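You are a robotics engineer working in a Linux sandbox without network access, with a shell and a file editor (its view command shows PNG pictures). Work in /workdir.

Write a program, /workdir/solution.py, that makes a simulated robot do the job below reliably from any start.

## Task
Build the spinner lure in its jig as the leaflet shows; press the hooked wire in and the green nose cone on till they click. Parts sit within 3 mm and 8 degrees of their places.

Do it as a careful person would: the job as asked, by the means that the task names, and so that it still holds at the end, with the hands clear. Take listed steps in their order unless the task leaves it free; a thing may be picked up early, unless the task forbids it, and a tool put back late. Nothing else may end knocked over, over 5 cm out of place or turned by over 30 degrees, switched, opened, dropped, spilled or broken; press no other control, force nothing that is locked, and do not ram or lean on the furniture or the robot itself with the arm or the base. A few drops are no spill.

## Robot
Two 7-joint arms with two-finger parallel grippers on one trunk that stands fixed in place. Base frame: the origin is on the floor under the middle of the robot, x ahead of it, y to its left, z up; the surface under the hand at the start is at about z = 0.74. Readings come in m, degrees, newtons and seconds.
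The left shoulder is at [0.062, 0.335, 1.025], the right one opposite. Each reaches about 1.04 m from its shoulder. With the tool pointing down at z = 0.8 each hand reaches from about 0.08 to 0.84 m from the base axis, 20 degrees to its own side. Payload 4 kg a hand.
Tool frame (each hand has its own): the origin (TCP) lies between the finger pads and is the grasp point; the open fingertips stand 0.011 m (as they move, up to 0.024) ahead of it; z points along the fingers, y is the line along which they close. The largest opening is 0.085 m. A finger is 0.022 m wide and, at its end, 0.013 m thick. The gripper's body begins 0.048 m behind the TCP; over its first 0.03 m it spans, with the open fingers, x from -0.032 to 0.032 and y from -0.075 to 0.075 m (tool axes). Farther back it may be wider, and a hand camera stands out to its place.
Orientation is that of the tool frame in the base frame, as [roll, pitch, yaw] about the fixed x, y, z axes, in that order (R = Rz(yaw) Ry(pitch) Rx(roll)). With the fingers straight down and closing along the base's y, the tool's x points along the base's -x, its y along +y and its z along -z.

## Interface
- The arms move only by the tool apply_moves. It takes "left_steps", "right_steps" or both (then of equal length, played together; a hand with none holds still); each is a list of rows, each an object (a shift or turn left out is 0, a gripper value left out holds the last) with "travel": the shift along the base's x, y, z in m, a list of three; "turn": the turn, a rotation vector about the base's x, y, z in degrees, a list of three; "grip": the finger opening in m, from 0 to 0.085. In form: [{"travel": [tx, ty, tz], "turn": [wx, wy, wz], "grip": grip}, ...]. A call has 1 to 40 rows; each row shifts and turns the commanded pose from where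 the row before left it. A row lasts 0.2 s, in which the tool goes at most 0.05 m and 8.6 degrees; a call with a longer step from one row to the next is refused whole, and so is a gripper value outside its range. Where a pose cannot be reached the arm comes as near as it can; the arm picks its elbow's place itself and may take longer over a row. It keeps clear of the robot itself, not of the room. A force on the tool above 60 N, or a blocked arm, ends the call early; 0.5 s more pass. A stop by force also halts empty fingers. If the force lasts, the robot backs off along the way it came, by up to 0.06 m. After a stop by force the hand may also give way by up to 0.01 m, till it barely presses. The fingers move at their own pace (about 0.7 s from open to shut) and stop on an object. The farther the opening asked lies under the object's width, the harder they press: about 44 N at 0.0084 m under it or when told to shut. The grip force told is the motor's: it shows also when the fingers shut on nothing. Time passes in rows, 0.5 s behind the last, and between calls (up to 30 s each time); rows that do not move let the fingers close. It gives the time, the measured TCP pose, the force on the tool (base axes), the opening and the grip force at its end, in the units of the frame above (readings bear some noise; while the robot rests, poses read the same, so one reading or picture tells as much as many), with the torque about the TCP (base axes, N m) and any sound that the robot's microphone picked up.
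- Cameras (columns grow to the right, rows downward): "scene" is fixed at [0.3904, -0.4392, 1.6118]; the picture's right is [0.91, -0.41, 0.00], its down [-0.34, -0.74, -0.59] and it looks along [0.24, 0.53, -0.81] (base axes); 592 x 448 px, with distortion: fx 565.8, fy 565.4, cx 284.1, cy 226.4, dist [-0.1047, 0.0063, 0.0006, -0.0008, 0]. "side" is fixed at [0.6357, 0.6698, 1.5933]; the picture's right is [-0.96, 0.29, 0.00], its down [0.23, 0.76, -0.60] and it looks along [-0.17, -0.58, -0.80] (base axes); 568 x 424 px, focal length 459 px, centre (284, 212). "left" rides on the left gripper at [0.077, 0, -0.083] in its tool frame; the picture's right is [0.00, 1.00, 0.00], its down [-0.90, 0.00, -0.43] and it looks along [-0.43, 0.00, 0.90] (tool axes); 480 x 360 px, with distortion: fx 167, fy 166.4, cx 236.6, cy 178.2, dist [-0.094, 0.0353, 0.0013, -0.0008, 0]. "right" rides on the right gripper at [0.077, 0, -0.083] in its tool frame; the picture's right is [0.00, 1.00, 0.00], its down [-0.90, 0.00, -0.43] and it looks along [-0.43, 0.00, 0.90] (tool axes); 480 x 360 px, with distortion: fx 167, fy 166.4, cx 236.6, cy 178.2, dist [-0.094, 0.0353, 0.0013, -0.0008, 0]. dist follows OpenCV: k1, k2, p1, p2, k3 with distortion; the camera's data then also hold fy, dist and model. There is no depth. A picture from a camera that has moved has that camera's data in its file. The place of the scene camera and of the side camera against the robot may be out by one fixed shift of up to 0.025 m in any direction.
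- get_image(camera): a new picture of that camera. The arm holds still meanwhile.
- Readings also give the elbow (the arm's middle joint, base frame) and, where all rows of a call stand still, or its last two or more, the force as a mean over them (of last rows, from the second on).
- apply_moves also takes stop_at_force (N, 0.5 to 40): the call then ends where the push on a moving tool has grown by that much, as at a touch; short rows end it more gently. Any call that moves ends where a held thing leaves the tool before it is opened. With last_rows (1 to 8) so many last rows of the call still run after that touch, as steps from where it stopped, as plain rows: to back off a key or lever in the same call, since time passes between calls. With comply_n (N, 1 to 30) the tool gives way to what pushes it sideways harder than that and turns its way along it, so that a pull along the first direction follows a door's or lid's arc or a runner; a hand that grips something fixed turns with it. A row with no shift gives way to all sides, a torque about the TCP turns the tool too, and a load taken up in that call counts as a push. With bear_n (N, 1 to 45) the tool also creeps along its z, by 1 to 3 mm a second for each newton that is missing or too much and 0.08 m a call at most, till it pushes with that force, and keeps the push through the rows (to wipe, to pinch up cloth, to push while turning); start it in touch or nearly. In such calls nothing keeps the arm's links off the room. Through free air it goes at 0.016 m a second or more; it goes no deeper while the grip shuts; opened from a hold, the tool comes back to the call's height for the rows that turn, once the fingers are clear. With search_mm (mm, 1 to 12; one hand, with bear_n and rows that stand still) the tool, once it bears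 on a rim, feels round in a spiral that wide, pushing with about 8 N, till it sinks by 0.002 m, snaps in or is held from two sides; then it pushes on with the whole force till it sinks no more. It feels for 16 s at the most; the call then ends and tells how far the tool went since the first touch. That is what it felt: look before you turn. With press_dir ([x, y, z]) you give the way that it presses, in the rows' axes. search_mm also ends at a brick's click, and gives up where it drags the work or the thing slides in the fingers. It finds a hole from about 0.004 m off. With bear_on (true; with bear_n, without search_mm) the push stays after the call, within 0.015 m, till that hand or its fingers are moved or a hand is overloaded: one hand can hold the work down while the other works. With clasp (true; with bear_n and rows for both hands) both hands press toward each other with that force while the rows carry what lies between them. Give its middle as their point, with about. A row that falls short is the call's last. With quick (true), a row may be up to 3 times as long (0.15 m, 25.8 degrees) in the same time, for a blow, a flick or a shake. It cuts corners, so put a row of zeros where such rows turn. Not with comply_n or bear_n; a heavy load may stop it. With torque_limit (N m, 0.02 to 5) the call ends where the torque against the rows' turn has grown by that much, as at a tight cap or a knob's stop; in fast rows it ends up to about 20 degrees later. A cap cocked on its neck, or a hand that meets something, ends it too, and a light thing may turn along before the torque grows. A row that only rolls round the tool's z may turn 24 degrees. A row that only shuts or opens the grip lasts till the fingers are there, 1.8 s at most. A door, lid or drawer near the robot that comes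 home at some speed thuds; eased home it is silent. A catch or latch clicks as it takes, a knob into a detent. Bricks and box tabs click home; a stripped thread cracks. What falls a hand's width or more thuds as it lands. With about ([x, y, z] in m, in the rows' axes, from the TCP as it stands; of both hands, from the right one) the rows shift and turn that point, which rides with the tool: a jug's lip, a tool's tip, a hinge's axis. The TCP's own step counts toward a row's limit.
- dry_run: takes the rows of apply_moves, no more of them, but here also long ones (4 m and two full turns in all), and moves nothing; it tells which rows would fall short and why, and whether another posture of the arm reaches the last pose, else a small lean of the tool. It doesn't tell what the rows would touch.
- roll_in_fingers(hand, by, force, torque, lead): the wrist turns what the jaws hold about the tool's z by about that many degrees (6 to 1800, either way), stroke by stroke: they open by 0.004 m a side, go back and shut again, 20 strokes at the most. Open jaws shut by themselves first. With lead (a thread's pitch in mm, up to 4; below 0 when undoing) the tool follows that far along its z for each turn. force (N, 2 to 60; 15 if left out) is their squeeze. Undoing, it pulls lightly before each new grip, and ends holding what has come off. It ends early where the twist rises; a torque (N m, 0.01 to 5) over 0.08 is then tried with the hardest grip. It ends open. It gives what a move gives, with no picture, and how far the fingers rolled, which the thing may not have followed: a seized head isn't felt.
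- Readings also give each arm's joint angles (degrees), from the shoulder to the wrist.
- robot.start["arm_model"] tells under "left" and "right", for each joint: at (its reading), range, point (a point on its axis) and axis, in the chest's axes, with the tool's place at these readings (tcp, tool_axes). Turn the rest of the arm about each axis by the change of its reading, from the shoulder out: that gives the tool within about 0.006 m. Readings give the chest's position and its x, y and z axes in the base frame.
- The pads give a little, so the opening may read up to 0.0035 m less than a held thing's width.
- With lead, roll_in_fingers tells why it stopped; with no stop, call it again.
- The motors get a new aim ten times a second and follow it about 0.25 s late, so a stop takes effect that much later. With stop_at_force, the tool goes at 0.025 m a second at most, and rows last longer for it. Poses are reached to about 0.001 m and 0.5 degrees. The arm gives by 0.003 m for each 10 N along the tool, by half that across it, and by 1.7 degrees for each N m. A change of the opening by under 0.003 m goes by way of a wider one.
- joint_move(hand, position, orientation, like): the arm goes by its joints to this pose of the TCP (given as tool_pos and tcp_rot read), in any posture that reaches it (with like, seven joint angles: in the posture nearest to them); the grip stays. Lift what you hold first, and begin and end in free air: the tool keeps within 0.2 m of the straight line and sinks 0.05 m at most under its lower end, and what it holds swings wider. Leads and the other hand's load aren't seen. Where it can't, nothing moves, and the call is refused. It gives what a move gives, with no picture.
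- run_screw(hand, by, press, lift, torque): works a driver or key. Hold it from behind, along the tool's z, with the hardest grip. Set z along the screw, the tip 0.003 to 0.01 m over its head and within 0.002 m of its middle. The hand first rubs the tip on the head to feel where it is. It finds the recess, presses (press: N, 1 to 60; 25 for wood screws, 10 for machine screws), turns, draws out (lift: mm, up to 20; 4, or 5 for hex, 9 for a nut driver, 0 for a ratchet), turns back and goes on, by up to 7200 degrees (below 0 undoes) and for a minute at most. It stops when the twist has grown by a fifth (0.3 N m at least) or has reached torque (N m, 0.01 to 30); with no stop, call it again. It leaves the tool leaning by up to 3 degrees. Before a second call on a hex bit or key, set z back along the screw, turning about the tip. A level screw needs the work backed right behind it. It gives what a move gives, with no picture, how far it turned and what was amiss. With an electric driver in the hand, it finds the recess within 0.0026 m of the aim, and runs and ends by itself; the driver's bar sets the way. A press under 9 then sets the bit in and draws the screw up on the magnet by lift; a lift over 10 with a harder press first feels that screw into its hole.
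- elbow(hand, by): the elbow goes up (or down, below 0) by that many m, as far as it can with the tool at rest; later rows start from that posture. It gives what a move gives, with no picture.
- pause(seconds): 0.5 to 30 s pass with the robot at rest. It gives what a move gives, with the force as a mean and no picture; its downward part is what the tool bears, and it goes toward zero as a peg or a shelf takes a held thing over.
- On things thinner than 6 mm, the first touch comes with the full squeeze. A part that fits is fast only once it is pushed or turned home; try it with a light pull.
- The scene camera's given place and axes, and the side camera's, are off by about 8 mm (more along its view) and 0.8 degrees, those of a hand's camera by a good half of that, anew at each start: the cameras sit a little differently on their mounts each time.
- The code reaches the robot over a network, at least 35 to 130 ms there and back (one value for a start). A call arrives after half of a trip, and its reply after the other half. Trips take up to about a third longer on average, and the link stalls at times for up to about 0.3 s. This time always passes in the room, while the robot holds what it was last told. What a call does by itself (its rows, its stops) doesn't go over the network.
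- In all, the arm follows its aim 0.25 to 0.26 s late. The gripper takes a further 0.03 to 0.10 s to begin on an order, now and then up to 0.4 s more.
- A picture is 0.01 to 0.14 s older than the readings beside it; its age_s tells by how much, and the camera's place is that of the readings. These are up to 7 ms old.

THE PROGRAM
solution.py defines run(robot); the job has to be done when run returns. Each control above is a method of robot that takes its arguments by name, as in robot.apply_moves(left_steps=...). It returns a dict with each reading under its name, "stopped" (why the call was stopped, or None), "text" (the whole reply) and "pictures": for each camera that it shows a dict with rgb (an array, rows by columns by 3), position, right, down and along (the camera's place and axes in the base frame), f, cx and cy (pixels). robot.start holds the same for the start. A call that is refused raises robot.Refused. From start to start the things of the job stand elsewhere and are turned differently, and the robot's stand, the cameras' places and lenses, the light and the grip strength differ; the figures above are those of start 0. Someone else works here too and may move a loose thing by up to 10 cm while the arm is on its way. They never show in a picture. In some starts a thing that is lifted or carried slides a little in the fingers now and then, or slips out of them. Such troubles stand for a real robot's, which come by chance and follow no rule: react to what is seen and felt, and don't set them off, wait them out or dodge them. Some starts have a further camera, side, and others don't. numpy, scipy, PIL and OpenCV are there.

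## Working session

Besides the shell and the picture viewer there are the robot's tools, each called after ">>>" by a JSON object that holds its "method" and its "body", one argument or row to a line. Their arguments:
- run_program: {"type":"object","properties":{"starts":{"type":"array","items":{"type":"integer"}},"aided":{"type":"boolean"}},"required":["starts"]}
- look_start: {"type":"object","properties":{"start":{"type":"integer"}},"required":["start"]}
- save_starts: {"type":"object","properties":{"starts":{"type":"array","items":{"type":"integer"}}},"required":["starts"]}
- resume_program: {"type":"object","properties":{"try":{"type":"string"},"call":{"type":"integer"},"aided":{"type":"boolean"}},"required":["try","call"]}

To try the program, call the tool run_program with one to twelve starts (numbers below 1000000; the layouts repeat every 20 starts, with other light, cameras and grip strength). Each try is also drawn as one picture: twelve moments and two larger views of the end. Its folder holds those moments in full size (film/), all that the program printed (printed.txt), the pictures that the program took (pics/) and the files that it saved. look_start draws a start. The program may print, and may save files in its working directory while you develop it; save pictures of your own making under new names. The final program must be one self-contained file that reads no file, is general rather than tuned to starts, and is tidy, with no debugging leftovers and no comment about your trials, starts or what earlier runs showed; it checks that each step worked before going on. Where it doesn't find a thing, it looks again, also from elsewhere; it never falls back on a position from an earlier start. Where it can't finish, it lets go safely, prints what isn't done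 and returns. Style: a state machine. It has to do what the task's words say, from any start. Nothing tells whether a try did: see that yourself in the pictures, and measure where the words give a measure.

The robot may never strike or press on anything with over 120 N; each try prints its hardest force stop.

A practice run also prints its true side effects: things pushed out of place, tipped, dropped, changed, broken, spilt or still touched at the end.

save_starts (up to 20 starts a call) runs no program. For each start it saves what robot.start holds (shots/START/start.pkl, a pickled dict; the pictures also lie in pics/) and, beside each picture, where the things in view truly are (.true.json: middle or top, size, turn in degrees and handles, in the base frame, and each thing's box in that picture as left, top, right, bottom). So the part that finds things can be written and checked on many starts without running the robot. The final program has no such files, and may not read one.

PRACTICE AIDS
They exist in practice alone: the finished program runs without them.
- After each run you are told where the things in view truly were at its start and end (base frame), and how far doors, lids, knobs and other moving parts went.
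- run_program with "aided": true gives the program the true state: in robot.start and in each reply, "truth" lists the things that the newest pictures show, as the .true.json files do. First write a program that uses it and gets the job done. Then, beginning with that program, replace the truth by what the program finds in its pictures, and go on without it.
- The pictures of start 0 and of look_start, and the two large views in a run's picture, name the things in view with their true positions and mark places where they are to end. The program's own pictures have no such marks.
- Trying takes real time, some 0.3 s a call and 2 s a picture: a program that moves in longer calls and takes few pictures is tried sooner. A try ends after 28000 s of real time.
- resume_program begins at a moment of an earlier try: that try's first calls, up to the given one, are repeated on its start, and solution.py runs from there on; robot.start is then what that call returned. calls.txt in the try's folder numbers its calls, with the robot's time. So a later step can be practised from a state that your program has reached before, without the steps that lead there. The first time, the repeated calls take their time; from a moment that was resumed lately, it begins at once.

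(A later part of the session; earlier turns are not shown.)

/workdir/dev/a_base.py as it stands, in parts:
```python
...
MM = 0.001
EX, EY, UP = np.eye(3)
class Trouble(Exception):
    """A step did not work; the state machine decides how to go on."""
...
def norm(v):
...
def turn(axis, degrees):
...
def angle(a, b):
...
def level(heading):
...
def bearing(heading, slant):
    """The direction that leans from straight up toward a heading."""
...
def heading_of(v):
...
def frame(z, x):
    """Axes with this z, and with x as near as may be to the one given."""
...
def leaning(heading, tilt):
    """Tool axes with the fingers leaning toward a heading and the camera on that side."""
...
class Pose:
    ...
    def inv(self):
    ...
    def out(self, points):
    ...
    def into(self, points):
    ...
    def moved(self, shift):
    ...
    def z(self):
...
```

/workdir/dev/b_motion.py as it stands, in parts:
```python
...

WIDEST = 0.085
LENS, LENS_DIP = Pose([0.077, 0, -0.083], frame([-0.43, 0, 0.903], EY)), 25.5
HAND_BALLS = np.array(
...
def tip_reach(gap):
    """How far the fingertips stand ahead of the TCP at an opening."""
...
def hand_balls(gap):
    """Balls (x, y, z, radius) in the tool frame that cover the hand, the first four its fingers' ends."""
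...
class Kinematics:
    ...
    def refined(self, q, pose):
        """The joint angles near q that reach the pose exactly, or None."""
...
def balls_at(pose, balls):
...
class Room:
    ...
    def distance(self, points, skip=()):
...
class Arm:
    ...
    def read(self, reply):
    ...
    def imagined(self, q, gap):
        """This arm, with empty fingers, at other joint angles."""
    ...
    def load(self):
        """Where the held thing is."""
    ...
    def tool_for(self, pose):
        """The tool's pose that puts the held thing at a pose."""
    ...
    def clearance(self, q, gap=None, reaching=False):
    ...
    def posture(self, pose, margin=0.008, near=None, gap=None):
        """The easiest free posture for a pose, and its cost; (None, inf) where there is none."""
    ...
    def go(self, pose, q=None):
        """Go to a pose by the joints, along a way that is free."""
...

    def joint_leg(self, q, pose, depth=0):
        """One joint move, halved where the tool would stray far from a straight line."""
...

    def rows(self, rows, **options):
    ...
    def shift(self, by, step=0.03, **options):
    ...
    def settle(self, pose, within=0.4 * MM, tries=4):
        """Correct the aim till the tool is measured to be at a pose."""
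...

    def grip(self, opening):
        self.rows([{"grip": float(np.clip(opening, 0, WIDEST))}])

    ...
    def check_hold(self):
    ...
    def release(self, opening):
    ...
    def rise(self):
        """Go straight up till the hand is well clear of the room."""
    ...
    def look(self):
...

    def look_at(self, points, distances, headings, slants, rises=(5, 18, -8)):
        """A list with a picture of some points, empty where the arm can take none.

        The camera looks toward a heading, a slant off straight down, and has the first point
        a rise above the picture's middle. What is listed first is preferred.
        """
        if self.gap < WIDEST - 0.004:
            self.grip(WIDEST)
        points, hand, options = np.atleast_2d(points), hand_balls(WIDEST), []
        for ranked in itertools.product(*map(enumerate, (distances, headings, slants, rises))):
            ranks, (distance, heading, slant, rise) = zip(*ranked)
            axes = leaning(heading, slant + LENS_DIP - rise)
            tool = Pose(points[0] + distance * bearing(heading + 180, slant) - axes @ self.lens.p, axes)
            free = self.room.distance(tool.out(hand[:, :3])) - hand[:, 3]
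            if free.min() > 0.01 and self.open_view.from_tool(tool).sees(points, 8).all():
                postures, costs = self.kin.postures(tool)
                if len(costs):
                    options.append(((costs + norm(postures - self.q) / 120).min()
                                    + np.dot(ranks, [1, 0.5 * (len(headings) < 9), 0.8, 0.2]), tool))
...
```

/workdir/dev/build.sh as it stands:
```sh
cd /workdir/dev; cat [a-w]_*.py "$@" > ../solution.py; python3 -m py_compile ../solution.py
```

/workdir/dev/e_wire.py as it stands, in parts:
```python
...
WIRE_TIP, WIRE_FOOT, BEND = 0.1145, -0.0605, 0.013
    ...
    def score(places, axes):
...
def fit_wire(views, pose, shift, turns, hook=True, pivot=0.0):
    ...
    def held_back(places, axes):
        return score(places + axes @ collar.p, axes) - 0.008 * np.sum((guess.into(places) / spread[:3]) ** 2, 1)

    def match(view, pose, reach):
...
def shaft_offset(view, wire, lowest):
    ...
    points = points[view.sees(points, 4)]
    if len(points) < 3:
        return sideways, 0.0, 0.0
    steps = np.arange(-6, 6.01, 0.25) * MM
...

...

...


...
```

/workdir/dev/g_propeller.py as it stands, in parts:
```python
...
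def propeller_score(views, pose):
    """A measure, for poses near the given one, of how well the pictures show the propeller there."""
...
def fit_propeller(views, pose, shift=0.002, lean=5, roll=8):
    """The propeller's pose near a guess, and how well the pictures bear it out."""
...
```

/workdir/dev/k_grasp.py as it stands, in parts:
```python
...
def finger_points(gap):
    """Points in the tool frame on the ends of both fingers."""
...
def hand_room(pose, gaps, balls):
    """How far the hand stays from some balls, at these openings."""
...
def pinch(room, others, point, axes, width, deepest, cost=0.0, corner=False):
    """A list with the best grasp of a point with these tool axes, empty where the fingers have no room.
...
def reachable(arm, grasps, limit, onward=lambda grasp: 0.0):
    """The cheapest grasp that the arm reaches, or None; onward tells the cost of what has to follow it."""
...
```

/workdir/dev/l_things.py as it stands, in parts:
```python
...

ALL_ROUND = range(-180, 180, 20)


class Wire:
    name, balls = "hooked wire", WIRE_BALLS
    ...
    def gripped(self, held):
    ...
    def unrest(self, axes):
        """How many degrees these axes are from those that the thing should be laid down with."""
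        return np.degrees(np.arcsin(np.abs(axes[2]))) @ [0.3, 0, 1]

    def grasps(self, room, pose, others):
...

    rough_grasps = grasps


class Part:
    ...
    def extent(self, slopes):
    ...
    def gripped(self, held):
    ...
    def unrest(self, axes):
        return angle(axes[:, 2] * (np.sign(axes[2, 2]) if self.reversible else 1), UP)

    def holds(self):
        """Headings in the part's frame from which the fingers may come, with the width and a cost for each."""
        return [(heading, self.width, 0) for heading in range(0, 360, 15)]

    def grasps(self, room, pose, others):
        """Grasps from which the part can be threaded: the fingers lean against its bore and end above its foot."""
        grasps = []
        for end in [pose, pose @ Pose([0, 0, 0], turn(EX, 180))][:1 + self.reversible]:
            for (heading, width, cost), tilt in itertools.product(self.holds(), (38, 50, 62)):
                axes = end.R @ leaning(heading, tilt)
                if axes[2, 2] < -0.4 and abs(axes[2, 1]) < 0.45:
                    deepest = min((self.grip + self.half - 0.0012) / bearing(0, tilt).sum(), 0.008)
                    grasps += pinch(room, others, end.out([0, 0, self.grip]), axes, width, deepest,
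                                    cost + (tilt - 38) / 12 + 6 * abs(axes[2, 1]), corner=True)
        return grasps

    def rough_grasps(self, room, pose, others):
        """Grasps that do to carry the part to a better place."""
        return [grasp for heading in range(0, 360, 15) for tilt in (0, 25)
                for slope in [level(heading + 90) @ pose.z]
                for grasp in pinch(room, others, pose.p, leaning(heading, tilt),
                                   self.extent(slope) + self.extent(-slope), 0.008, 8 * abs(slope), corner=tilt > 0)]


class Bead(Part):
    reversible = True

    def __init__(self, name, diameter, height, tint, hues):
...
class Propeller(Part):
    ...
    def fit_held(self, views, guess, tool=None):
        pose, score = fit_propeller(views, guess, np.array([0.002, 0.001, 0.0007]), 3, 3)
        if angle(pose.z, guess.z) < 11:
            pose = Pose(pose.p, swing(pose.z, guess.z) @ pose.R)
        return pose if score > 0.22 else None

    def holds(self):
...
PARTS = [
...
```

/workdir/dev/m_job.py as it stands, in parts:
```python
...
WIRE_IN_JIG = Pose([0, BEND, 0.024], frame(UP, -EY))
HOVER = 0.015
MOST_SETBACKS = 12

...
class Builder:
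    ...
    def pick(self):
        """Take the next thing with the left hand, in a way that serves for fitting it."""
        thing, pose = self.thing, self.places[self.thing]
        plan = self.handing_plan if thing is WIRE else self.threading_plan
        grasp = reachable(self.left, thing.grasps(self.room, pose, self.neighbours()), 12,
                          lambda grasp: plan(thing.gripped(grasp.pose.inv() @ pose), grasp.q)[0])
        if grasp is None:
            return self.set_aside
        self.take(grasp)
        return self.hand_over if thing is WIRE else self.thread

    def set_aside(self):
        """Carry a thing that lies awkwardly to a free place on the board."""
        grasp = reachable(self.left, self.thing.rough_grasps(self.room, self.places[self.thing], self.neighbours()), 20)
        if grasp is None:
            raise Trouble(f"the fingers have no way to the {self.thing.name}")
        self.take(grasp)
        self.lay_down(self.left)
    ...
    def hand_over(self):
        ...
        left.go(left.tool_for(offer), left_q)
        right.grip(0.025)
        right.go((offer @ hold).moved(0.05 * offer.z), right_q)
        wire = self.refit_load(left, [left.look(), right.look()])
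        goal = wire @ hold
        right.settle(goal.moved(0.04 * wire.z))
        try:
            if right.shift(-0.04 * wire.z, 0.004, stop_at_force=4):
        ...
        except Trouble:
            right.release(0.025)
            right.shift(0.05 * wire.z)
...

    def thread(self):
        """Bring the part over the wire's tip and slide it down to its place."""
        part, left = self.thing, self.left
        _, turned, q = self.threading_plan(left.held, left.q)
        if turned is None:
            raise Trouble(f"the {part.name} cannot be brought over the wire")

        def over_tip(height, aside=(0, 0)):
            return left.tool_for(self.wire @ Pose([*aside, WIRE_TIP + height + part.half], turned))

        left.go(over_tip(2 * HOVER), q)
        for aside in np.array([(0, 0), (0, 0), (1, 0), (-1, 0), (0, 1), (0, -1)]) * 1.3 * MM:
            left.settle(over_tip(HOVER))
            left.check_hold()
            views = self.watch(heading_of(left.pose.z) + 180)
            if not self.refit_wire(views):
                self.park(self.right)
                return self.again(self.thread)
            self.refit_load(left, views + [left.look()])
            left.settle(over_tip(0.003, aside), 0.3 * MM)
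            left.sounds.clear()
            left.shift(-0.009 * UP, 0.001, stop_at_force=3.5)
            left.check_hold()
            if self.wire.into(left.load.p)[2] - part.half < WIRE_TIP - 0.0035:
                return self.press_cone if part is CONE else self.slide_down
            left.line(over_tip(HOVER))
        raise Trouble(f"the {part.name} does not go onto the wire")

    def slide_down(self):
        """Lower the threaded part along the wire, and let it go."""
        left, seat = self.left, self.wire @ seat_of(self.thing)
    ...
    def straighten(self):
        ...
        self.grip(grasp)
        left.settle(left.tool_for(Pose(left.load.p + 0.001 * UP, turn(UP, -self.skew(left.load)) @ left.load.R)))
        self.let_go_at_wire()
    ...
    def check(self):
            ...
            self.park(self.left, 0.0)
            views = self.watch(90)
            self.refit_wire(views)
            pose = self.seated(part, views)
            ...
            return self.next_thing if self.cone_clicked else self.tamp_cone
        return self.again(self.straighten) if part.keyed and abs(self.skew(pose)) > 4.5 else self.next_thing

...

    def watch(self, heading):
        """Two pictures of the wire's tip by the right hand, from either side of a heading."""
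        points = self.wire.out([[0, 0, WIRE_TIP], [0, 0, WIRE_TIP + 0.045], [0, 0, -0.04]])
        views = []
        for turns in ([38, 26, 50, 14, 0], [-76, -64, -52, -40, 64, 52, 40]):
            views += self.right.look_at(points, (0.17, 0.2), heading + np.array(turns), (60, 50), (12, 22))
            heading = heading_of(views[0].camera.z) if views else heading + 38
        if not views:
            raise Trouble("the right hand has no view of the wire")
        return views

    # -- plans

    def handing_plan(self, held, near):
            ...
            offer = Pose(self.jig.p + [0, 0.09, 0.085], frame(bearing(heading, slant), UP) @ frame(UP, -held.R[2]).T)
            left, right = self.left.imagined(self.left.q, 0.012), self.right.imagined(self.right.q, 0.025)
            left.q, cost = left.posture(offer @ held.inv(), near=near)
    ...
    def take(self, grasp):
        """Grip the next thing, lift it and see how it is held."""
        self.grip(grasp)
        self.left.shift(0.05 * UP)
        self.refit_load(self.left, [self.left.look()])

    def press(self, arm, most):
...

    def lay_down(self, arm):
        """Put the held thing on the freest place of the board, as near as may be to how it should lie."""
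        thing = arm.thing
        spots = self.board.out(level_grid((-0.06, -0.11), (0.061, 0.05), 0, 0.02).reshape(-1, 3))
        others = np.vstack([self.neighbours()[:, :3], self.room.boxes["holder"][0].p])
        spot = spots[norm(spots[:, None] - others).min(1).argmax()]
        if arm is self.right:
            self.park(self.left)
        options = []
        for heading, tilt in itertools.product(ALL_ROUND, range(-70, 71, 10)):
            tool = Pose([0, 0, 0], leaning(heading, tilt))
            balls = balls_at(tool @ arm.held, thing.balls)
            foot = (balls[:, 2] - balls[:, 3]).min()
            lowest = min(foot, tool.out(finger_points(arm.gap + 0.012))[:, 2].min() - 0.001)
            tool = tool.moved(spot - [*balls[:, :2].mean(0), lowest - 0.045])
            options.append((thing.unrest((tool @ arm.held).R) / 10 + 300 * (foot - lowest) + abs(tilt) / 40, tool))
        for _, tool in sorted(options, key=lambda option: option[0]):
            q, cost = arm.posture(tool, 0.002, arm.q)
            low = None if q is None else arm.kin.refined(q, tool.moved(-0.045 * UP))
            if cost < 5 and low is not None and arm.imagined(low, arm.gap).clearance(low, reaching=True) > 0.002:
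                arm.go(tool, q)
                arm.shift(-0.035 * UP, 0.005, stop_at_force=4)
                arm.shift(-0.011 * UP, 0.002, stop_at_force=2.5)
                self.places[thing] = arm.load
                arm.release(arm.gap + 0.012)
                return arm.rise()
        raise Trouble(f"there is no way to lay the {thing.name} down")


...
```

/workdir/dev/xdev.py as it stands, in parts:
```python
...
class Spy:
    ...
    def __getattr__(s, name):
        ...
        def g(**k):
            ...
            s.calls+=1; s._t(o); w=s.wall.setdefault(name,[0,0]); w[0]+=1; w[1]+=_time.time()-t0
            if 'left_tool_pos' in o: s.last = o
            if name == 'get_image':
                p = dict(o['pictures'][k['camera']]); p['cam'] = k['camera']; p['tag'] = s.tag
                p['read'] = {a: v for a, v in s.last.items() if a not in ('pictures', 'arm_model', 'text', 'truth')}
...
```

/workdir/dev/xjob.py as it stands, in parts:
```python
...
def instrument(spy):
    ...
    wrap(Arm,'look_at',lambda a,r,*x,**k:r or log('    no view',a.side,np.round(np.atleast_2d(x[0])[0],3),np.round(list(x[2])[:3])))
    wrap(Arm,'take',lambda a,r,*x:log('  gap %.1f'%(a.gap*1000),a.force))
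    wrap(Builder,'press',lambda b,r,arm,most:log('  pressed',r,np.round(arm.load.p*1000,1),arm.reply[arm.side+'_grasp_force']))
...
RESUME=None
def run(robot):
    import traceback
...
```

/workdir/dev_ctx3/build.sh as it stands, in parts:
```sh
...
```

```bash
cd /workdir/dev; cat > /tmp/t1.py <<'EOF'
exec(open('off.py').read())
P=PARTS[3]
for run in ('017_start21','017_start22','017_start23','017_start24','017_start26'):
    V=job(run); C=[v for v in V if v.tag=='check:propeller']
    for a,b in zip(C[::2],C[1::2]):
        t=b.truth['lure propeller']; out=[]
        for dy in (-4,0,4):
            g=Pose(t['centre'],turn(UP,t['yaw']+dy))
            p,s=fit_propeller([a,b],g,np.array([0.002, 0.001, 0.0007]),3,3)
            _,p2=climb(propeller_score([a,b],p),p,np.r_[.0007,.0005,.0005,np.radians([2,2,2])],10,200)
            _,p3=climb(propeller_score([b],p),p,np.r_[.0007,.0005,.0005,np.radians([2,2,2])],10,200)
            out.append([round((heading_of(q.x)-t['yaw']+90)%180-90,1) for q in (p,p2,p3)])
        print(run,t['yaw'],out,'%.2f'%s,[round(angle(v.camera.p-p.p,UP)) for v in (a,b)],[round(float(v.scale(p.p))) for v in (a,b)])
EOF
python3 /tmp/t1.py
```

```text
017_start21 -87.0 [[np.float64(0.0), np.float64(-0.0), np.float64(1.3)], [np.float64(0.3), np.float64(0.0), np.float64(1.5)], [np.float64(0.0), np.float64(-0.0), np.float64(1.3)]] 0.43 [52, 19] [922, 889]
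017_start22 93.0 [[np.float64(-1.1), np.float64(-2.3), np.float64(-1.6)], [np.float64(-2.4), np.float64(-2.4), np.float64(-1.7)], [np.float64(-1.1), np.float64(-2.3), np.float64(-1.5)]] 0.38 [52, 19] [898, 917]
017_start23 -89.0 [[np.float64(0.1), np.float64(0.2), np.float64(1.2)], [np.float64(0.2), np.float64(0.2), np.float64(1.5)], [np.float64(0.2), np.float64(0.2), np.float64(1.2)]] 0.48 [52, 22] [914, 756]
017_start24 93.0 [[np.float64(-0.1), np.float64(-0.2), np.float64(0.1)], [np.float64(-0.5), np.float64(-0.5), np.float64(-0.0)], [np.float64(-0.3), np.float64(-0.6), np.float64(0.1)]] 0.37 [52, 21] [899, 921]
017_start26 -93.0 [[np.float64(-3.1), np.float64(-2.9), np.float64(-1.6)], [np.float64(-2.9), np.float64(-3.0), np.float64(-0.8)], [np.float64(-2.8), np.float64(-3.0), np.float64(-0.9)]] 0.46 [52, 19] [890, 901]
017_start26 -86.0 [[np.float64(1.7), np.float64(1.7), np.float64(-0.8)], [np.float64(1.3), np.float64(1.6), np.float64(-0.6)], [np.float64(1.6), np.float64(1.8), np.float64(-0.7)]] 0.45 [52, 20] [891, 910]
017_start26 -93.0 [[np.float64(-1.6), np.float64(-1.9), np.float64(-0.3)], [np.float64(-1.8), np.float64(-1.7), np.float64(-1.0)], [np.float64(-1.6), np.float64(-1.8), np.float64(-0.8)]] 0.50 [52, 19] [887, 904]
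017_start26 -88.0 [[np.float64(-0.3), np.float64(-0.3), np.float64(-0.8)], [np.float64(1.7), np.float64(2.2), np.float64(-1.0)], [np.float64(-0.3), np.float64(-0.3), np.float64(-0.8)]] 0.45 [52, 20] [889, 905]
```

```bash
cd /workdir/dev; mkdir -p ../dev_ctx4; cp [a-x]*.py ../dev_ctx4/; python3 - <<'EOF'
import re
def sub(f,a,b,n=1):
    s=open(f).read(); assert s.count(a)>=1,(f,a); assert n!=1 or s.count(a)==1,(f,a,s.count(a)); open(f,'w').write(s.replace(a,b))
# ---- motion
s=open('b_motion.py').read()
i=s.index('    def look_at(self')
s=s[:i]+'''    def look_at(self, points, distances, headings, slants, rises=(5, 18, -8)):
        """A list with a picture of some points, empty where the arm can take none.

        The camera looks toward a heading, a slant off straight down, and has the first point
        a rise above the picture's middle. What is listed first is preferred.
        """
        if self.gap < WIDEST - 0.004:
            self.grip(WIDEST)
        points, hand, options = np.atleast_2d(points), hand_balls(WIDEST), []
        for ranked in itertools.product(*map(enumerate, (distances, headings, slants, rises))):
            ranks, (distance, heading, slant, rise) = zip(*ranked)
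            axes = leaning(heading, slant + LENS_DIP - rise)
            tool = Pose(points[0] + distance * bearing(heading + 180, slant) - axes @ self.lens.p, axes)
            free = self.room.distance(tool.out(hand[:, :3])) - hand[:, 3]
            if free.min() > 0.01 and self.open_view.from_tool(tool).sees(points, 8).all():
                options.append((np.dot(ranks, [1, 0.5 * (headings is not ALL_ROUND), 0.8, 0.2]), tool))
        return [self.look()] if self.go_cheapest(options, 0.01) else []
'''
open('b_motion.py','w').write(s)
sub('b_motion.py','WIDEST = 0.085\n','WIDEST, ALL_ROUND = 0.085, range(-180, 180, 20)\n')
sub('l_things.py','ALL_ROUND = range(-180, 180, 20)\n\n\n','\n')
sub('b_motion.py','''    def joint_leg(self''','''    def go_cheapest(self, options, margin, suits=lambda q, pose: True):
        """Go to the cheapest of some poses, each given with a cost. Tells whether the arm had a way to any."""
        ranked, blocked = [], 0
        for cost, pose in options:
            postures, costs = self.kin.postures(pose)
            if len(costs):
                ranked.append((cost + (costs + norm(postures - self.q) / 120).min(), pose))
        for _, pose in sorted(ranked, key=lambda option: option[0])[:150]:
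            q, _ = self.posture(pose, margin, self.q)
            if q is not None and suits(q, pose) and blocked < 6:
                try:
                    self.go(pose, q)
                    return True
                except NoWay:
                    blocked += 1
        return False

    def joint_leg(self''')
sub('b_motion.py','''    def grip(self, opening):''','''    def feel_down(self):
        """Bear down lightly, feel round till the load sinks, follow it down, and take the push off again."""
        self.rows([{}], bear_n=4, search_mm=3, press_dir=[0, 0, -1])
        self.aim = self.pose
        self.shift(0.0003 * max(self.force[2], 0) * UP)

    def grip(self, opening):''')
# ---- wire
sub('e_wire.py','''        return score(places + axes @ collar.p, axes) - 0.008 * np.sum((guess.into(places) / spread[:3]) ** 2, 1)
''','''        steps = np.hstack([guess.into(places), Rotation.from_matrix(guess.R.T @ axes).as_rotvec()])
        return score(places + axes @ collar.p, axes) - 0.008 * np.sum((steps / spread) ** 2, 1)
''')
sub('e_wire.py','''    if len(points) < 3:
        return sideways''','''    if len(points) < 3 or angle(view.camera.p - points[0], wire.z) < 20:
        return sideways''')
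# ---- things
sub('l_things.py','''    def holds(self):
        """Headings in the part's frame from which the fingers may come, with the width and a cost for each."""
        return [(heading, self.width, 0) for heading in range(0, 360, 15)]

    def grasps(self, room, pose, others):
        """Grasps from which the part can be threaded: the fingers lean against its bore and end above its foot."""
        grasps = []
        for end in [pose, pose @ Pose([0, 0, 0], turn(EX, 180))][:1 + self.reversible]:
            for (heading, width, cost), tilt in itertools.product(self.holds(), (38, 50, 62)):
''','''    def holds(self, pose):
        """Headings in the part's frame from which the fingers may come, with the width and a cost for each."""
        return [(heading_of(pose.R[2]) + heading, self.width, 0) for heading in range(0, 360, 15)]

    def grasps(self, room, pose, others, tilts=(38, 50, 62)):
        """Grasps from which the part can be threaded: the fingers lean against its bore and end above its foot."""
        grasps = []
        for end in [pose, pose @ Pose([0, 0, 0], turn(EX, 180))][:1 + self.reversible]:
            for (heading, width, cost), tilt in itertools.product(self.holds(end), tilts):
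''')
sub('l_things.py','''        """Grasps that do to carry the part to a better place."""
        return [grasp for heading in range(0, 360, 15) for tilt in (0, 25)
                for slope in [level(heading + 90) @ pose.z]
                for grasp in pinch(room, others, pose.p, leaning(heading, tilt),
                                   self.extent(slope) + self.extent(-slope), 0.008, 8 * abs(slope), corner=tilt > 0)]
''','''        """Grasps that do to carry the part to a better place."""
        return [grasp for heading in range(0, 360, 15) for tilt in (0, 25)
                for slope in [level(heading + 90) @ pose.z]
                for grasp in pinch(room, others, pose.p, leaning(heading, tilt),
                                   self.extent(slope) + self.extent(-slope), 0.008, 8 * abs(slope), corner=tilt > 0)]

    def carrying_grasps(self, room, pose, others):
        """Grasps from which the part can be stood up, and rough ones."""
        return self.grasps(room, pose, others, (38, 50, 62, 72, 80, 88, 100, 115)) + self.rough_grasps(room, pose, others)
''')
sub('l_things.py','    rough_grasps = grasps\n','    carrying_grasps = grasps\n')
sub('l_things.py','''    def holds(self):
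        return [(0, self.width''','''    def holds(self, pose):
        return [(0, self.width''')
sub('l_things.py','''        pose, score = fit_propeller(views, guess, np.array([0.002, 0.001, 0.0007]), 3, 3)
''','''        pose, score = fit_propeller(views, guess, np.array([0.002, 0.001, 0.0007]), 3, 3)
        above = [view for view in views if angle(view.camera.p - pose.p, pose.z) < 35 and view.sees(pose.p[None], 0)[0]]
        if 0 < len(above) < len(views):
            pose = Pose(pose.p, fit_propeller(above, pose, 0.0007, 2, 2)[0].R)
''')
# ---- job
sub('m_job.py','''        grasp = reachable(self.left, self.thing.rough_grasps(self.room, self.places[self.thing], self.neighbours()), 20)
        if grasp is None:
            raise Trouble(f"the fingers have no way to the {self.thing.name}")
''','''        thing, pose = self.thing, self.places[self.thing]
        grasps = thing.carrying_grasps(self.room, pose, self.neighbours())
        for grasp in grasps:
            grasp.cost += layings(thing, grasp.pose.inv() @ pose, grasp.width)[0][0]
        grasp = reachable(self.left, grasps, 40)
        if grasp is None:
            raise Trouble(f"the fingers have no way to the {thing.name}")
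''')
sub('m_job.py','''        right.grip(0.025)
        right.go((offer @ hold).moved(0.05 * offer.z), right_q)
        wire = self.refit_load(left, [left.look(), right.look()])
        goal = wire @ hold
        right.settle(goal.moved(0.04 * wire.z))
''','''        right.grip(OPEN_FOR_WIRE)
        right.go((offer @ hold).moved(0.05 * offer.z), right_q)
        views = [left.look(), right.look()]
        right.shift(0.03 * frame(offer.z, UP)[:, 0])
        wire = self.refit_load(left, views + [right.look()])
        goal = wire @ hold
        right.settle(goal.moved(0.04 * wire.z))
''')
sub('m_job.py','right.release(0.025)','right.release(OPEN_FOR_WIRE)')
sub('m_job.py','self.right.imagined(self.right.q, 0.025)','self.right.imagined(self.right.q, OPEN_FOR_WIRE)')
sub('m_job.py','HOVER = 0.015\n','HOVER, OPEN_FOR_WIRE = 0.015, 0.04\n')
s=open('m_job.py').read()
i=s.index('    def thread(self)'); j=s.index('    def slide_down')
s=s[:i]+'''    def thread(self):
        """Bring the part over the wire's tip, and feel it onto the wire."""
        part, left = self.thing, self.left
        _, turned, q = self.threading_plan(left.held, left.q)
        if turned is None:
            raise Trouble(f"the {part.name} cannot be brought over the wire")

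        def over_tip(height):
            return left.tool_for(self.wire @ Pose((WIRE_TIP + height + part.half) * UP, turned))

        left.go(over_tip(2 * HOVER), q)
        for _ in range(4):
            left.settle(over_tip(HOVER))
            left.check_hold()
            views = self.watch(heading_of(left.pose.z) + 180) + [left.look()]
            if not self.refit_wire(views):
                self.park(self.right)
                return self.again(self.thread)
            self.refit_load(left, views)
            left.settle(over_tip(0.0025), 0.3 * MM)
            left.sounds.clear()
            left.feel_down()
            left.check_hold()
            *aside, height = self.wire.into(left.load.p)
            if norm(aside) < 0.0035 and height - part.half < WIRE_TIP - 0.0035:
                return self.press_cone if part is CONE else self.slide_down
            left.shift((over_tip(HOVER).p[2] - left.pose.p[2]) * UP, 0.005)
        raise Trouble(f"the {part.name} does not go onto the wire")

'''+s[j:]
i=s.index('    def watch(self'); j=s.index('    # -- plans')
s=s[:i]+'''    def watch(self, heading):
        """Up to two pictures of the wire's tip by the right hand, from either side of a heading."""
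        points = self.wire.out([[0, 0, WIRE_TIP], [0, 0, WIRE_TIP + 0.045], [0, 0, -0.04]])
        views = []
        for turns in ([38, 26, 50, 14, 0, -20, -40, -60, 70], [-76, -64, -52, -40, 64, 52, 40]):
            views += self.right.look_at(points, (0.17, 0.2), heading + np.array(turns), (60, 50, 40), (12, 22))
            heading = heading_of(views[0].camera.z) if views else heading + 38
        return views

'''+s[j:]
i=s.index('    def lay_down(self'); j=s.index('def run(robot)')
s=s[:i]+'''    def lay_down(self, arm):
        """Put the held thing on a free place of the board, as near as may be to how it should lie."""
        thing, others, lift = arm.thing, self.neighbours(), 0.045 * UP
        spots = self.board.out(level_grid((-0.06, -0.11), (0.061, 0.071), 0, 0.02).reshape(-1, 3))
        room = norm(spots[:, None] - np.vstack([others[:, :3], self.room.boxes["holder"][0].p])).min(1)
        if arm is self.right:
            self.park(self.left)
        options = []
        for (cost, tool), i, heading in itertools.product(layings(thing, arm.held, arm.gap)[:3],
                                                          np.argsort(-room)[:24:4], ALL_ROUND):
            low = Pose(spots[i], turn(UP, heading)) @ tool
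            if hand_room(low, [arm.gap + 0.012], others) > 0.003:
                options.append((3 * cost + 100 * max(0.07 - room[i], 0), low.moved(lift)))

        def gets_down(q, pose):
            q = arm.kin.refined(q, pose.moved(-lift))
            return q is not None and arm.imagined(q, arm.gap).clearance(q, reaching=True) > 0.002

        if not arm.go_cheapest(options, 0.002, gets_down):
            raise Trouble(f"there is no way to lay the {thing.name} down")
        if not arm.shift(0.01 * UP - lift, 0.005, stop_at_force=4):
            arm.shift(-0.012 * UP, 0.001, stop_at_force=2)
        self.places[thing] = arm.load
        arm.release(arm.gap + 0.012)
        arm.rise()


'''+s[j:]
open('m_job.py','w').write(s)
sub('m_job.py','''        """Grip the next thing, lift it and see how it is held."""
        self.grip(grasp)
        self.left.shift(0.05 * UP)
        self.refit_load(self.left, [self.left.look()])
''','''        """Grip the next thing and lift it."""
        self.grip(grasp)
        self.left.shift(0.05 * UP)
        self.left.check_hold()
''')
sub('m_job.py','turn(UP, -self.skew(left.load))','turn(UP, -0.9 * self.skew(left.load))')
sub('m_job.py','abs(self.skew(pose)) > 4.5','abs(self.skew(pose)) > 5')
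sub('m_job.py','''            views = self.watch(90)
''','''            views = self.watch(90) + [self.left.look()]
''')
open('k_grasp.py','a').write('''def layings(thing, held, gap):
    """Tool poses that set a held thing down on the origin, each with a cost, the cheapest first."""
    options, hand = [], hand_balls(gap + 0.012)[4:]
    for tilt in range(-70, 71, 5):
        tool = Pose([0, 0, 0], leaning(0, tilt))
        balls = balls_at(tool @ held, thing.balls)
        foot = (balls[:, 2] - balls[:, 3]).min()
        lowest = min(foot, tool.out(finger_points(gap))[:, 2].min(), (tool.out(hand[:, :3])[:, 2] - hand[:, 3]).min() - 0.003)
        options.append((thing.unrest((tool @ held).R) / 8 + 400 * (foot - lowest) + abs(tilt) / 60,
                        tool.moved(-np.array([*balls[:, :2].mean(0), lowest]))))
    return sorted(options, key=lambda option: option[0])


''')
EOF
sed -n 1,12p l_things.py; sh build.sh xdev.py xjob.py; cat > /tmp/t2.py <<'EOF'
exec(open('off.py').read())
import glob
print([os.path.basename(f) for f in sorted(glob.glob('/workdir/runs/017_start22/s0*.pkl'))])
b,T=builder('017_start22',int(sorted(glob.glob('/workdir/runs/017_start22/s0*.pkl'))[-6][-8:-4]))
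for part in PARTS:
  for hd in (0,90,200):
    if part.name=='propeller': z=.0069; R=turn(UP,hd)@turn(EX,88)
    else:
        lean={'orange skirt':76,'brass body':86}.get(part.name,90); R=turn(UP,hd)@turn(EY,lean); z=part.extent(-R[2,2])
    pose=Pose([*(b.board.p[:2]+[.02,-.25]),.74+z],R); b.todo=[part]; b.places={part:pose}
    t0=time.time()
    g=reachable(b.left,part.grasps(b.room,pose,b.neighbours()),12,lambda grasp:b.threading_plan(part.gripped(grasp.pose.inv()@pose),grasp.q)[0])
    G=part.carrying_grasps(b.room,pose,b.neighbours())
    for x in G: x.c0=x.cost; x.cost+=layings(part,x.pose.inv()@pose,x.width)[0][0]
    r=reachable(b.left,G,40)
    def d(g): return g and 'cost %.1f rel %.0f vert %.0f depth %.1f'%(g.cost,angle(-g.pose.z,pose.z),angle(g.pose.z,-UP),1000*(tip_reach(g.width)-g.pose.into(pose.out([0,0,part.grip]))[2]))
    c,tool=layings(part,r.pose.inv()@pose,r.width)[0]; P=tool@r.pose.inv()@pose
    print(part.name,hd,'direct',d(g),'| aside',d(r),'lay %.1f tilt %.0f unrest %.0f foot %.1f'%(c,angle(tool.z,-UP),part.unrest(P.R),1000*(P.p[2]-part.extent(-P.z[2]))),'%.1fs'%(time.time()-t0))
EOF
python3 /tmp/t2.py
```

```text
# ------------------------------------------------------------ the lure's things
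# Each can be found in pictures, fitted near a guess (lying or held), and grasped.


class Wire:
    name, balls = "hooked wire", WIRE_BALLS

    def find(self, views, ground):
        pose, score = find_wire(views, ground)
        return pose if score > 0.22 else None

    def inspect(self, arm, guess, ground):
['s0000.pkl', 's0006.pkl', 's0026.pkl', 's0033.pkl', 's0044.pkl', 's0064.pkl', 's0094.pkl', 's0096.pkl', 's0104.pkl', 's0117.pkl', 's0202.pkl', 's0206.pkl', 's0208.pkl', 's0209.pkl', 's0215.pkl', 's0227.pkl', 's0257.pkl', 's0261.pkl', 's0263.pkl', 's0264.pkl', 's0271.pkl', 's0278.pkl', 's0284.pkl', 's0296.pkl', 's0355.pkl', 's0360.pkl', 's0362.pkl', 's0363.pkl', 's0368.pkl', 's0381.pkl', 's0410.pkl', 's0414.pkl', 's0416.pkl', 's0417.pkl', 's0428.pkl', 's0433.pkl', 's0451.pkl', 's0482.pkl', 's0486.pkl', 's0488.pkl', 's0489.pkl', 's0498.pkl', 's0513.pkl', 's0545.pkl', 's0560.pkl', 's0562.pkl', 's0563.pkl']Traceback (most recent call last):
  File "/tmp/t2.py", line 17, in <module>
    c,tool=layings(part,r.pose.inv()@pose,r.width)[0]; P=tool@r.pose.inv()@pose
                        ^^^^^^
AttributeError: 'NoneType' object has no attribute 'pose'
```

```bash
cd /workdir/dev; sed -i "s/^print(\[os.*//; s/int(sorted(glob.glob('\/workdir\/runs\/017_start22\/s0\*.pkl'))\[-6\]\[-8:-4\])/489/; s/'orange skirt':76,'brass body':86/'orange skirt':104,'brass body':94/; s/\[.02,-.25\]/[.02,-.2]/" /tmp/t2.py; sed -i "s/^    c,tool=layings/    if r is None: print(part.name,hd,'none',len(G),d(g)); continue\n    c,tool=layings/" /tmp/t2.py; python3 /tmp/t2.py
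```

```text
orange skirt 0 direct None | aside cost 5.0 rel 79 vert 25 depth 5.7 lay 5.0 tilt 45 unrest 34 foot -0.7 3.7s
orange skirt 90 direct None | aside cost 5.0 rel 79 vert 25 depth 5.7 lay 5.0 tilt 45 unrest 34 foot -0.7 3.7s
orange skirt 200 direct None | aside cost 5.7 rel 79 vert 25 depth 5.7 lay 5.0 tilt 45 unrest 34 foot -0.8 2.7s
brass body 0 direct None | aside cost 3.8 rel 69 vert 25 depth 4.5 lay 3.7 tilt 45 unrest 24 foot -0.1 3.3s
brass body 90 direct None | aside cost 3.7 rel 69 vert 25 depth 4.5 lay 3.7 tilt 45 unrest 24 foot -0.1 2.9s
brass body 200 direct None | aside cost 4.5 rel 69 vert 25 depth 4.5 lay 3.8 tilt 45 unrest 24 foot -0.1 3.8s
red bead 0 direct None | aside cost 5.9 rel 65 vert 25 depth 5.6 lay 5.9 tilt 45 unrest 20 foot 6.8 3.6s
red bead 90 direct None | aside cost 5.9 rel 65 vert 25 depth 5.6 lay 5.9 tilt 45 unrest 20 foot 6.8 3.7s
red bead 200 direct None | aside cost 6.6 rel 65 vert 25 depth 5.6 lay 5.9 tilt 45 unrest 21 foot 6.8 3.0s
propeller 0 direct None | aside cost 11.2 rel 88 vert 0 depth 5.4 lay 11.0 tilt 0 unrest 88 foot 1.8 0.6s
propeller 90 direct None | aside cost 11.2 rel 88 vert 0 depth 5.4 lay 11.0 tilt 0 unrest 88 foot 1.8 0.7s
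propeller 200 direct None | aside cost 10.8 rel 80 vert 8 depth 2.6 lay 4.0 tilt 55 unrest 25 foot -0.5 0.8s
yellow bead 0 direct None | aside cost 6.2 rel 65 vert 25 depth 4.8 lay 6.2 tilt 45 unrest 20 foot 7.9 3.5s
yellow bead 90 direct None | aside cost 6.2 rel 65 vert 25 depth 4.8 lay 6.2 tilt 45 unrest 20 foot 7.9 3.4s
yellow bead 200 direct None | aside cost 6.9 rel 65 vert 25 depth 4.8 lay 6.3 tilt 45 unrest 21 foot 7.8 2.9s
nose cone 0 direct None | aside cost 4.6 rel 65 vert 25 depth 2.7 lay 4.6 tilt 45 unrest 20 foot 3.2 2.2s
nose cone 90 direct None | aside cost 4.6 rel 65 vert 25 depth 2.7 lay 4.6 tilt 45 unrest 20 foot 3.2 2.3s
nose cone 200 direct None | aside cost 5.4 rel 65 vert 25 depth 2.7 lay 4.7 tilt 45 unrest 21 foot 3.2 2.3s
```

```bash
cd /workdir/dev; python3 - <<'EOF'
def sub(f,a,b,n=1):
    s=open(f).read(); assert s.count(a)==1,(f,a,s.count(a)); open(f,'w').write(s.replace(a,b))
sub('l_things.py','''        """How many degrees these axes are from those that the thing should be laid down with."""
        return np.degrees(np.arcsin(np.abs(axes[2]))) @ [0.3, 0, 1]
''','''        """The cost of laying the thing down with these axes."""
        return np.arcsin(np.abs(axes[2])) @ [2, 0, 7]
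''')
sub('l_things.py','''        return angle(axes[:, 2] * (np.sign(axes[2, 2]) if self.reversible else 1), UP)
''','''        lean = angle(axes[:, 2] * (np.sign(axes[2, 2]) if self.reversible else 1), UP)
        return 6 * min(lean / np.degrees(np.arctan2(self.radii[0], self.half)), 1.6) ** 2
''')
sub('k_grasp.py','thing.unrest((tool @ held).R) / 8 + 400 * (foot - lowest)','thing.unrest((tool @ held).R) + 800 * (foot - lowest)')
sub('l_things.py','tilts=(38, 50, 62)):','tilts=((38, 0), (50, 1), (62, 2))):')
sub('l_things.py','for (heading, width, cost), tilt in itertools','for (heading, width, cost), (tilt, more) in itertools')
sub('l_things.py','cost + (tilt - 38) / 12 + 6','cost + more + 6')
sub('l_things.py','''        return self.grasps(room, pose, others, (38, 50, 62, 72, 80, 88, 100, 115)) + self.rough_grasps(room, pose, others)
''','''        tilts = [(tilt, 0) for tilt in (45, 62, 70, 76, 82, 90, 110)]
        return self.grasps(room, pose, others, tilts) + self.rough_grasps(room, pose, others)
''')
sub('l_things.py',"if axes[2, 2] < -0.4 and abs(axes[2, 1]) < 0.45:","if axes[2, 2] < -0.4 and abs(axes[2, 1]) < 0.4:")
EOF
sed -i 's/part.unrest(P.R)/angle(P.z,UP)/' /tmp/t2.py; python3 /tmp/t2.py
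```

```text
orange skirt 0 direct None | aside cost 3.0 rel 82 vert 22 depth 4.3 lay 3.0 tilt 55 unrest 27 foot -0.5 2.3s
orange skirt 90 direct None | aside cost 3.0 rel 82 vert 22 depth 4.3 lay 3.0 tilt 55 unrest 27 foot -0.5 3.2s
orange skirt 200 direct None | aside cost 4.9 rel 79 vert 25 depth 5.7 lay 4.2 tilt 45 unrest 34 foot -0.8 3.2s
brass body 0 direct None | aside cost 4.6 rel 82 vert 12 depth 4.2 lay 4.6 tilt 60 unrest 22 foot -0.0 2.5s
brass body 90 direct None | aside cost 4.6 rel 82 vert 12 depth 4.2 lay 4.6 tilt 60 unrest 22 foot -0.0 2.2s
brass body 200 direct None | aside cost 5.9 rel 69 vert 25 depth 4.5 lay 5.2 tilt 45 unrest 24 foot -0.1 2.3s
red bead 0 direct None | aside cost 4.2 rel 76 vert 14 depth 2.8 lay 3.3 tilt 55 unrest 21 foot 0.3 2.7s
red bead 90 direct None | aside cost 4.2 rel 76 vert 14 depth 2.8 lay 3.3 tilt 55 unrest 21 foot 0.3 2.6s
red bead 200 direct None | aside cost 4.2 rel 104 vert 14 depth 2.8 lay 3.3 tilt 55 unrest 159 foot 0.3 2.5s
propeller 0 direct None | aside cost 7.4 rel 90 vert 2 depth 4.8 lay 5.4 tilt 55 unrest 145 foot -0.8 0.6s
propeller 90 direct None | aside cost 15.6 rel 88 vert 0 depth 5.4 lay 15.4 tilt 0 unrest 88 foot 1.8 0.4s
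propeller 200 direct None | aside cost 5.8 rel 82 vert 6 depth 3.3 lay 3.6 tilt 55 unrest 27 foot -0.5 0.5s
yellow bead 0 direct None | aside cost 4.4 rel 82 vert 8 depth 3.9 lay 4.4 tilt 55 unrest 27 foot 0.6 2.4s
yellow bead 90 direct None | aside cost 4.4 rel 82 vert 8 depth 3.9 lay 4.4 tilt 55 unrest 27 foot 0.6 2.9s
yellow bead 200 direct None | aside cost 4.4 rel 98 vert 8 depth 3.9 lay 4.4 tilt 55 unrest 153 foot 0.6 2.4s
nose cone 0 direct None | aside cost 5.1 rel 82 vert 8 depth 3.1 lay 4.6 tilt 55 unrest 27 foot -0.5 1.9s
nose cone 90 direct None | aside cost 5.1 rel 82 vert 8 depth 3.1 lay 4.6 tilt 55 unrest 27 foot -0.5 2.0s
nose cone 200 direct None | aside cost 5.1 rel 82 vert 8 depth 3.1 lay 4.6 tilt 55 unrest 27 foot -0.5 2.1s
```

```bash
cd /workdir/dev; python3 - <<'EOF'
s=open('xjob.py').read()
s=s.replace("    wrap(Arm,'take',","    wrap(Arm,'feel_down',lambda a,r:log('    felt',np.round(a.load.p*1000,1),a.force,a.robot.felt))\n    wrap(Builder,'lay_down',lambda b,r,arm:log('  laid',terr(spy,spy.laid,b.places[spy.laid]),'lean %.0f'%angle(b.places[spy.laid].z,UP)),lambda b,arm:setattr(spy,'laid',arm.thing))\n    wrap(Arm,'take',")
open('xjob.py','w').write(s)
s=open('xdev.py').read()
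s=s.replace("            if 'left_tool_pos' in o: s.last = o\n","            if 'left_tool_pos' in o: s.last = o\n            if 'search_mm' in k: s.felt=(o['stopped'] or '')[:110],o.get('heard')\n")
open('xdev.py','w').write(s)
EOF
sh build.sh xdev.py xjob.py
```

```text
(no output)
```

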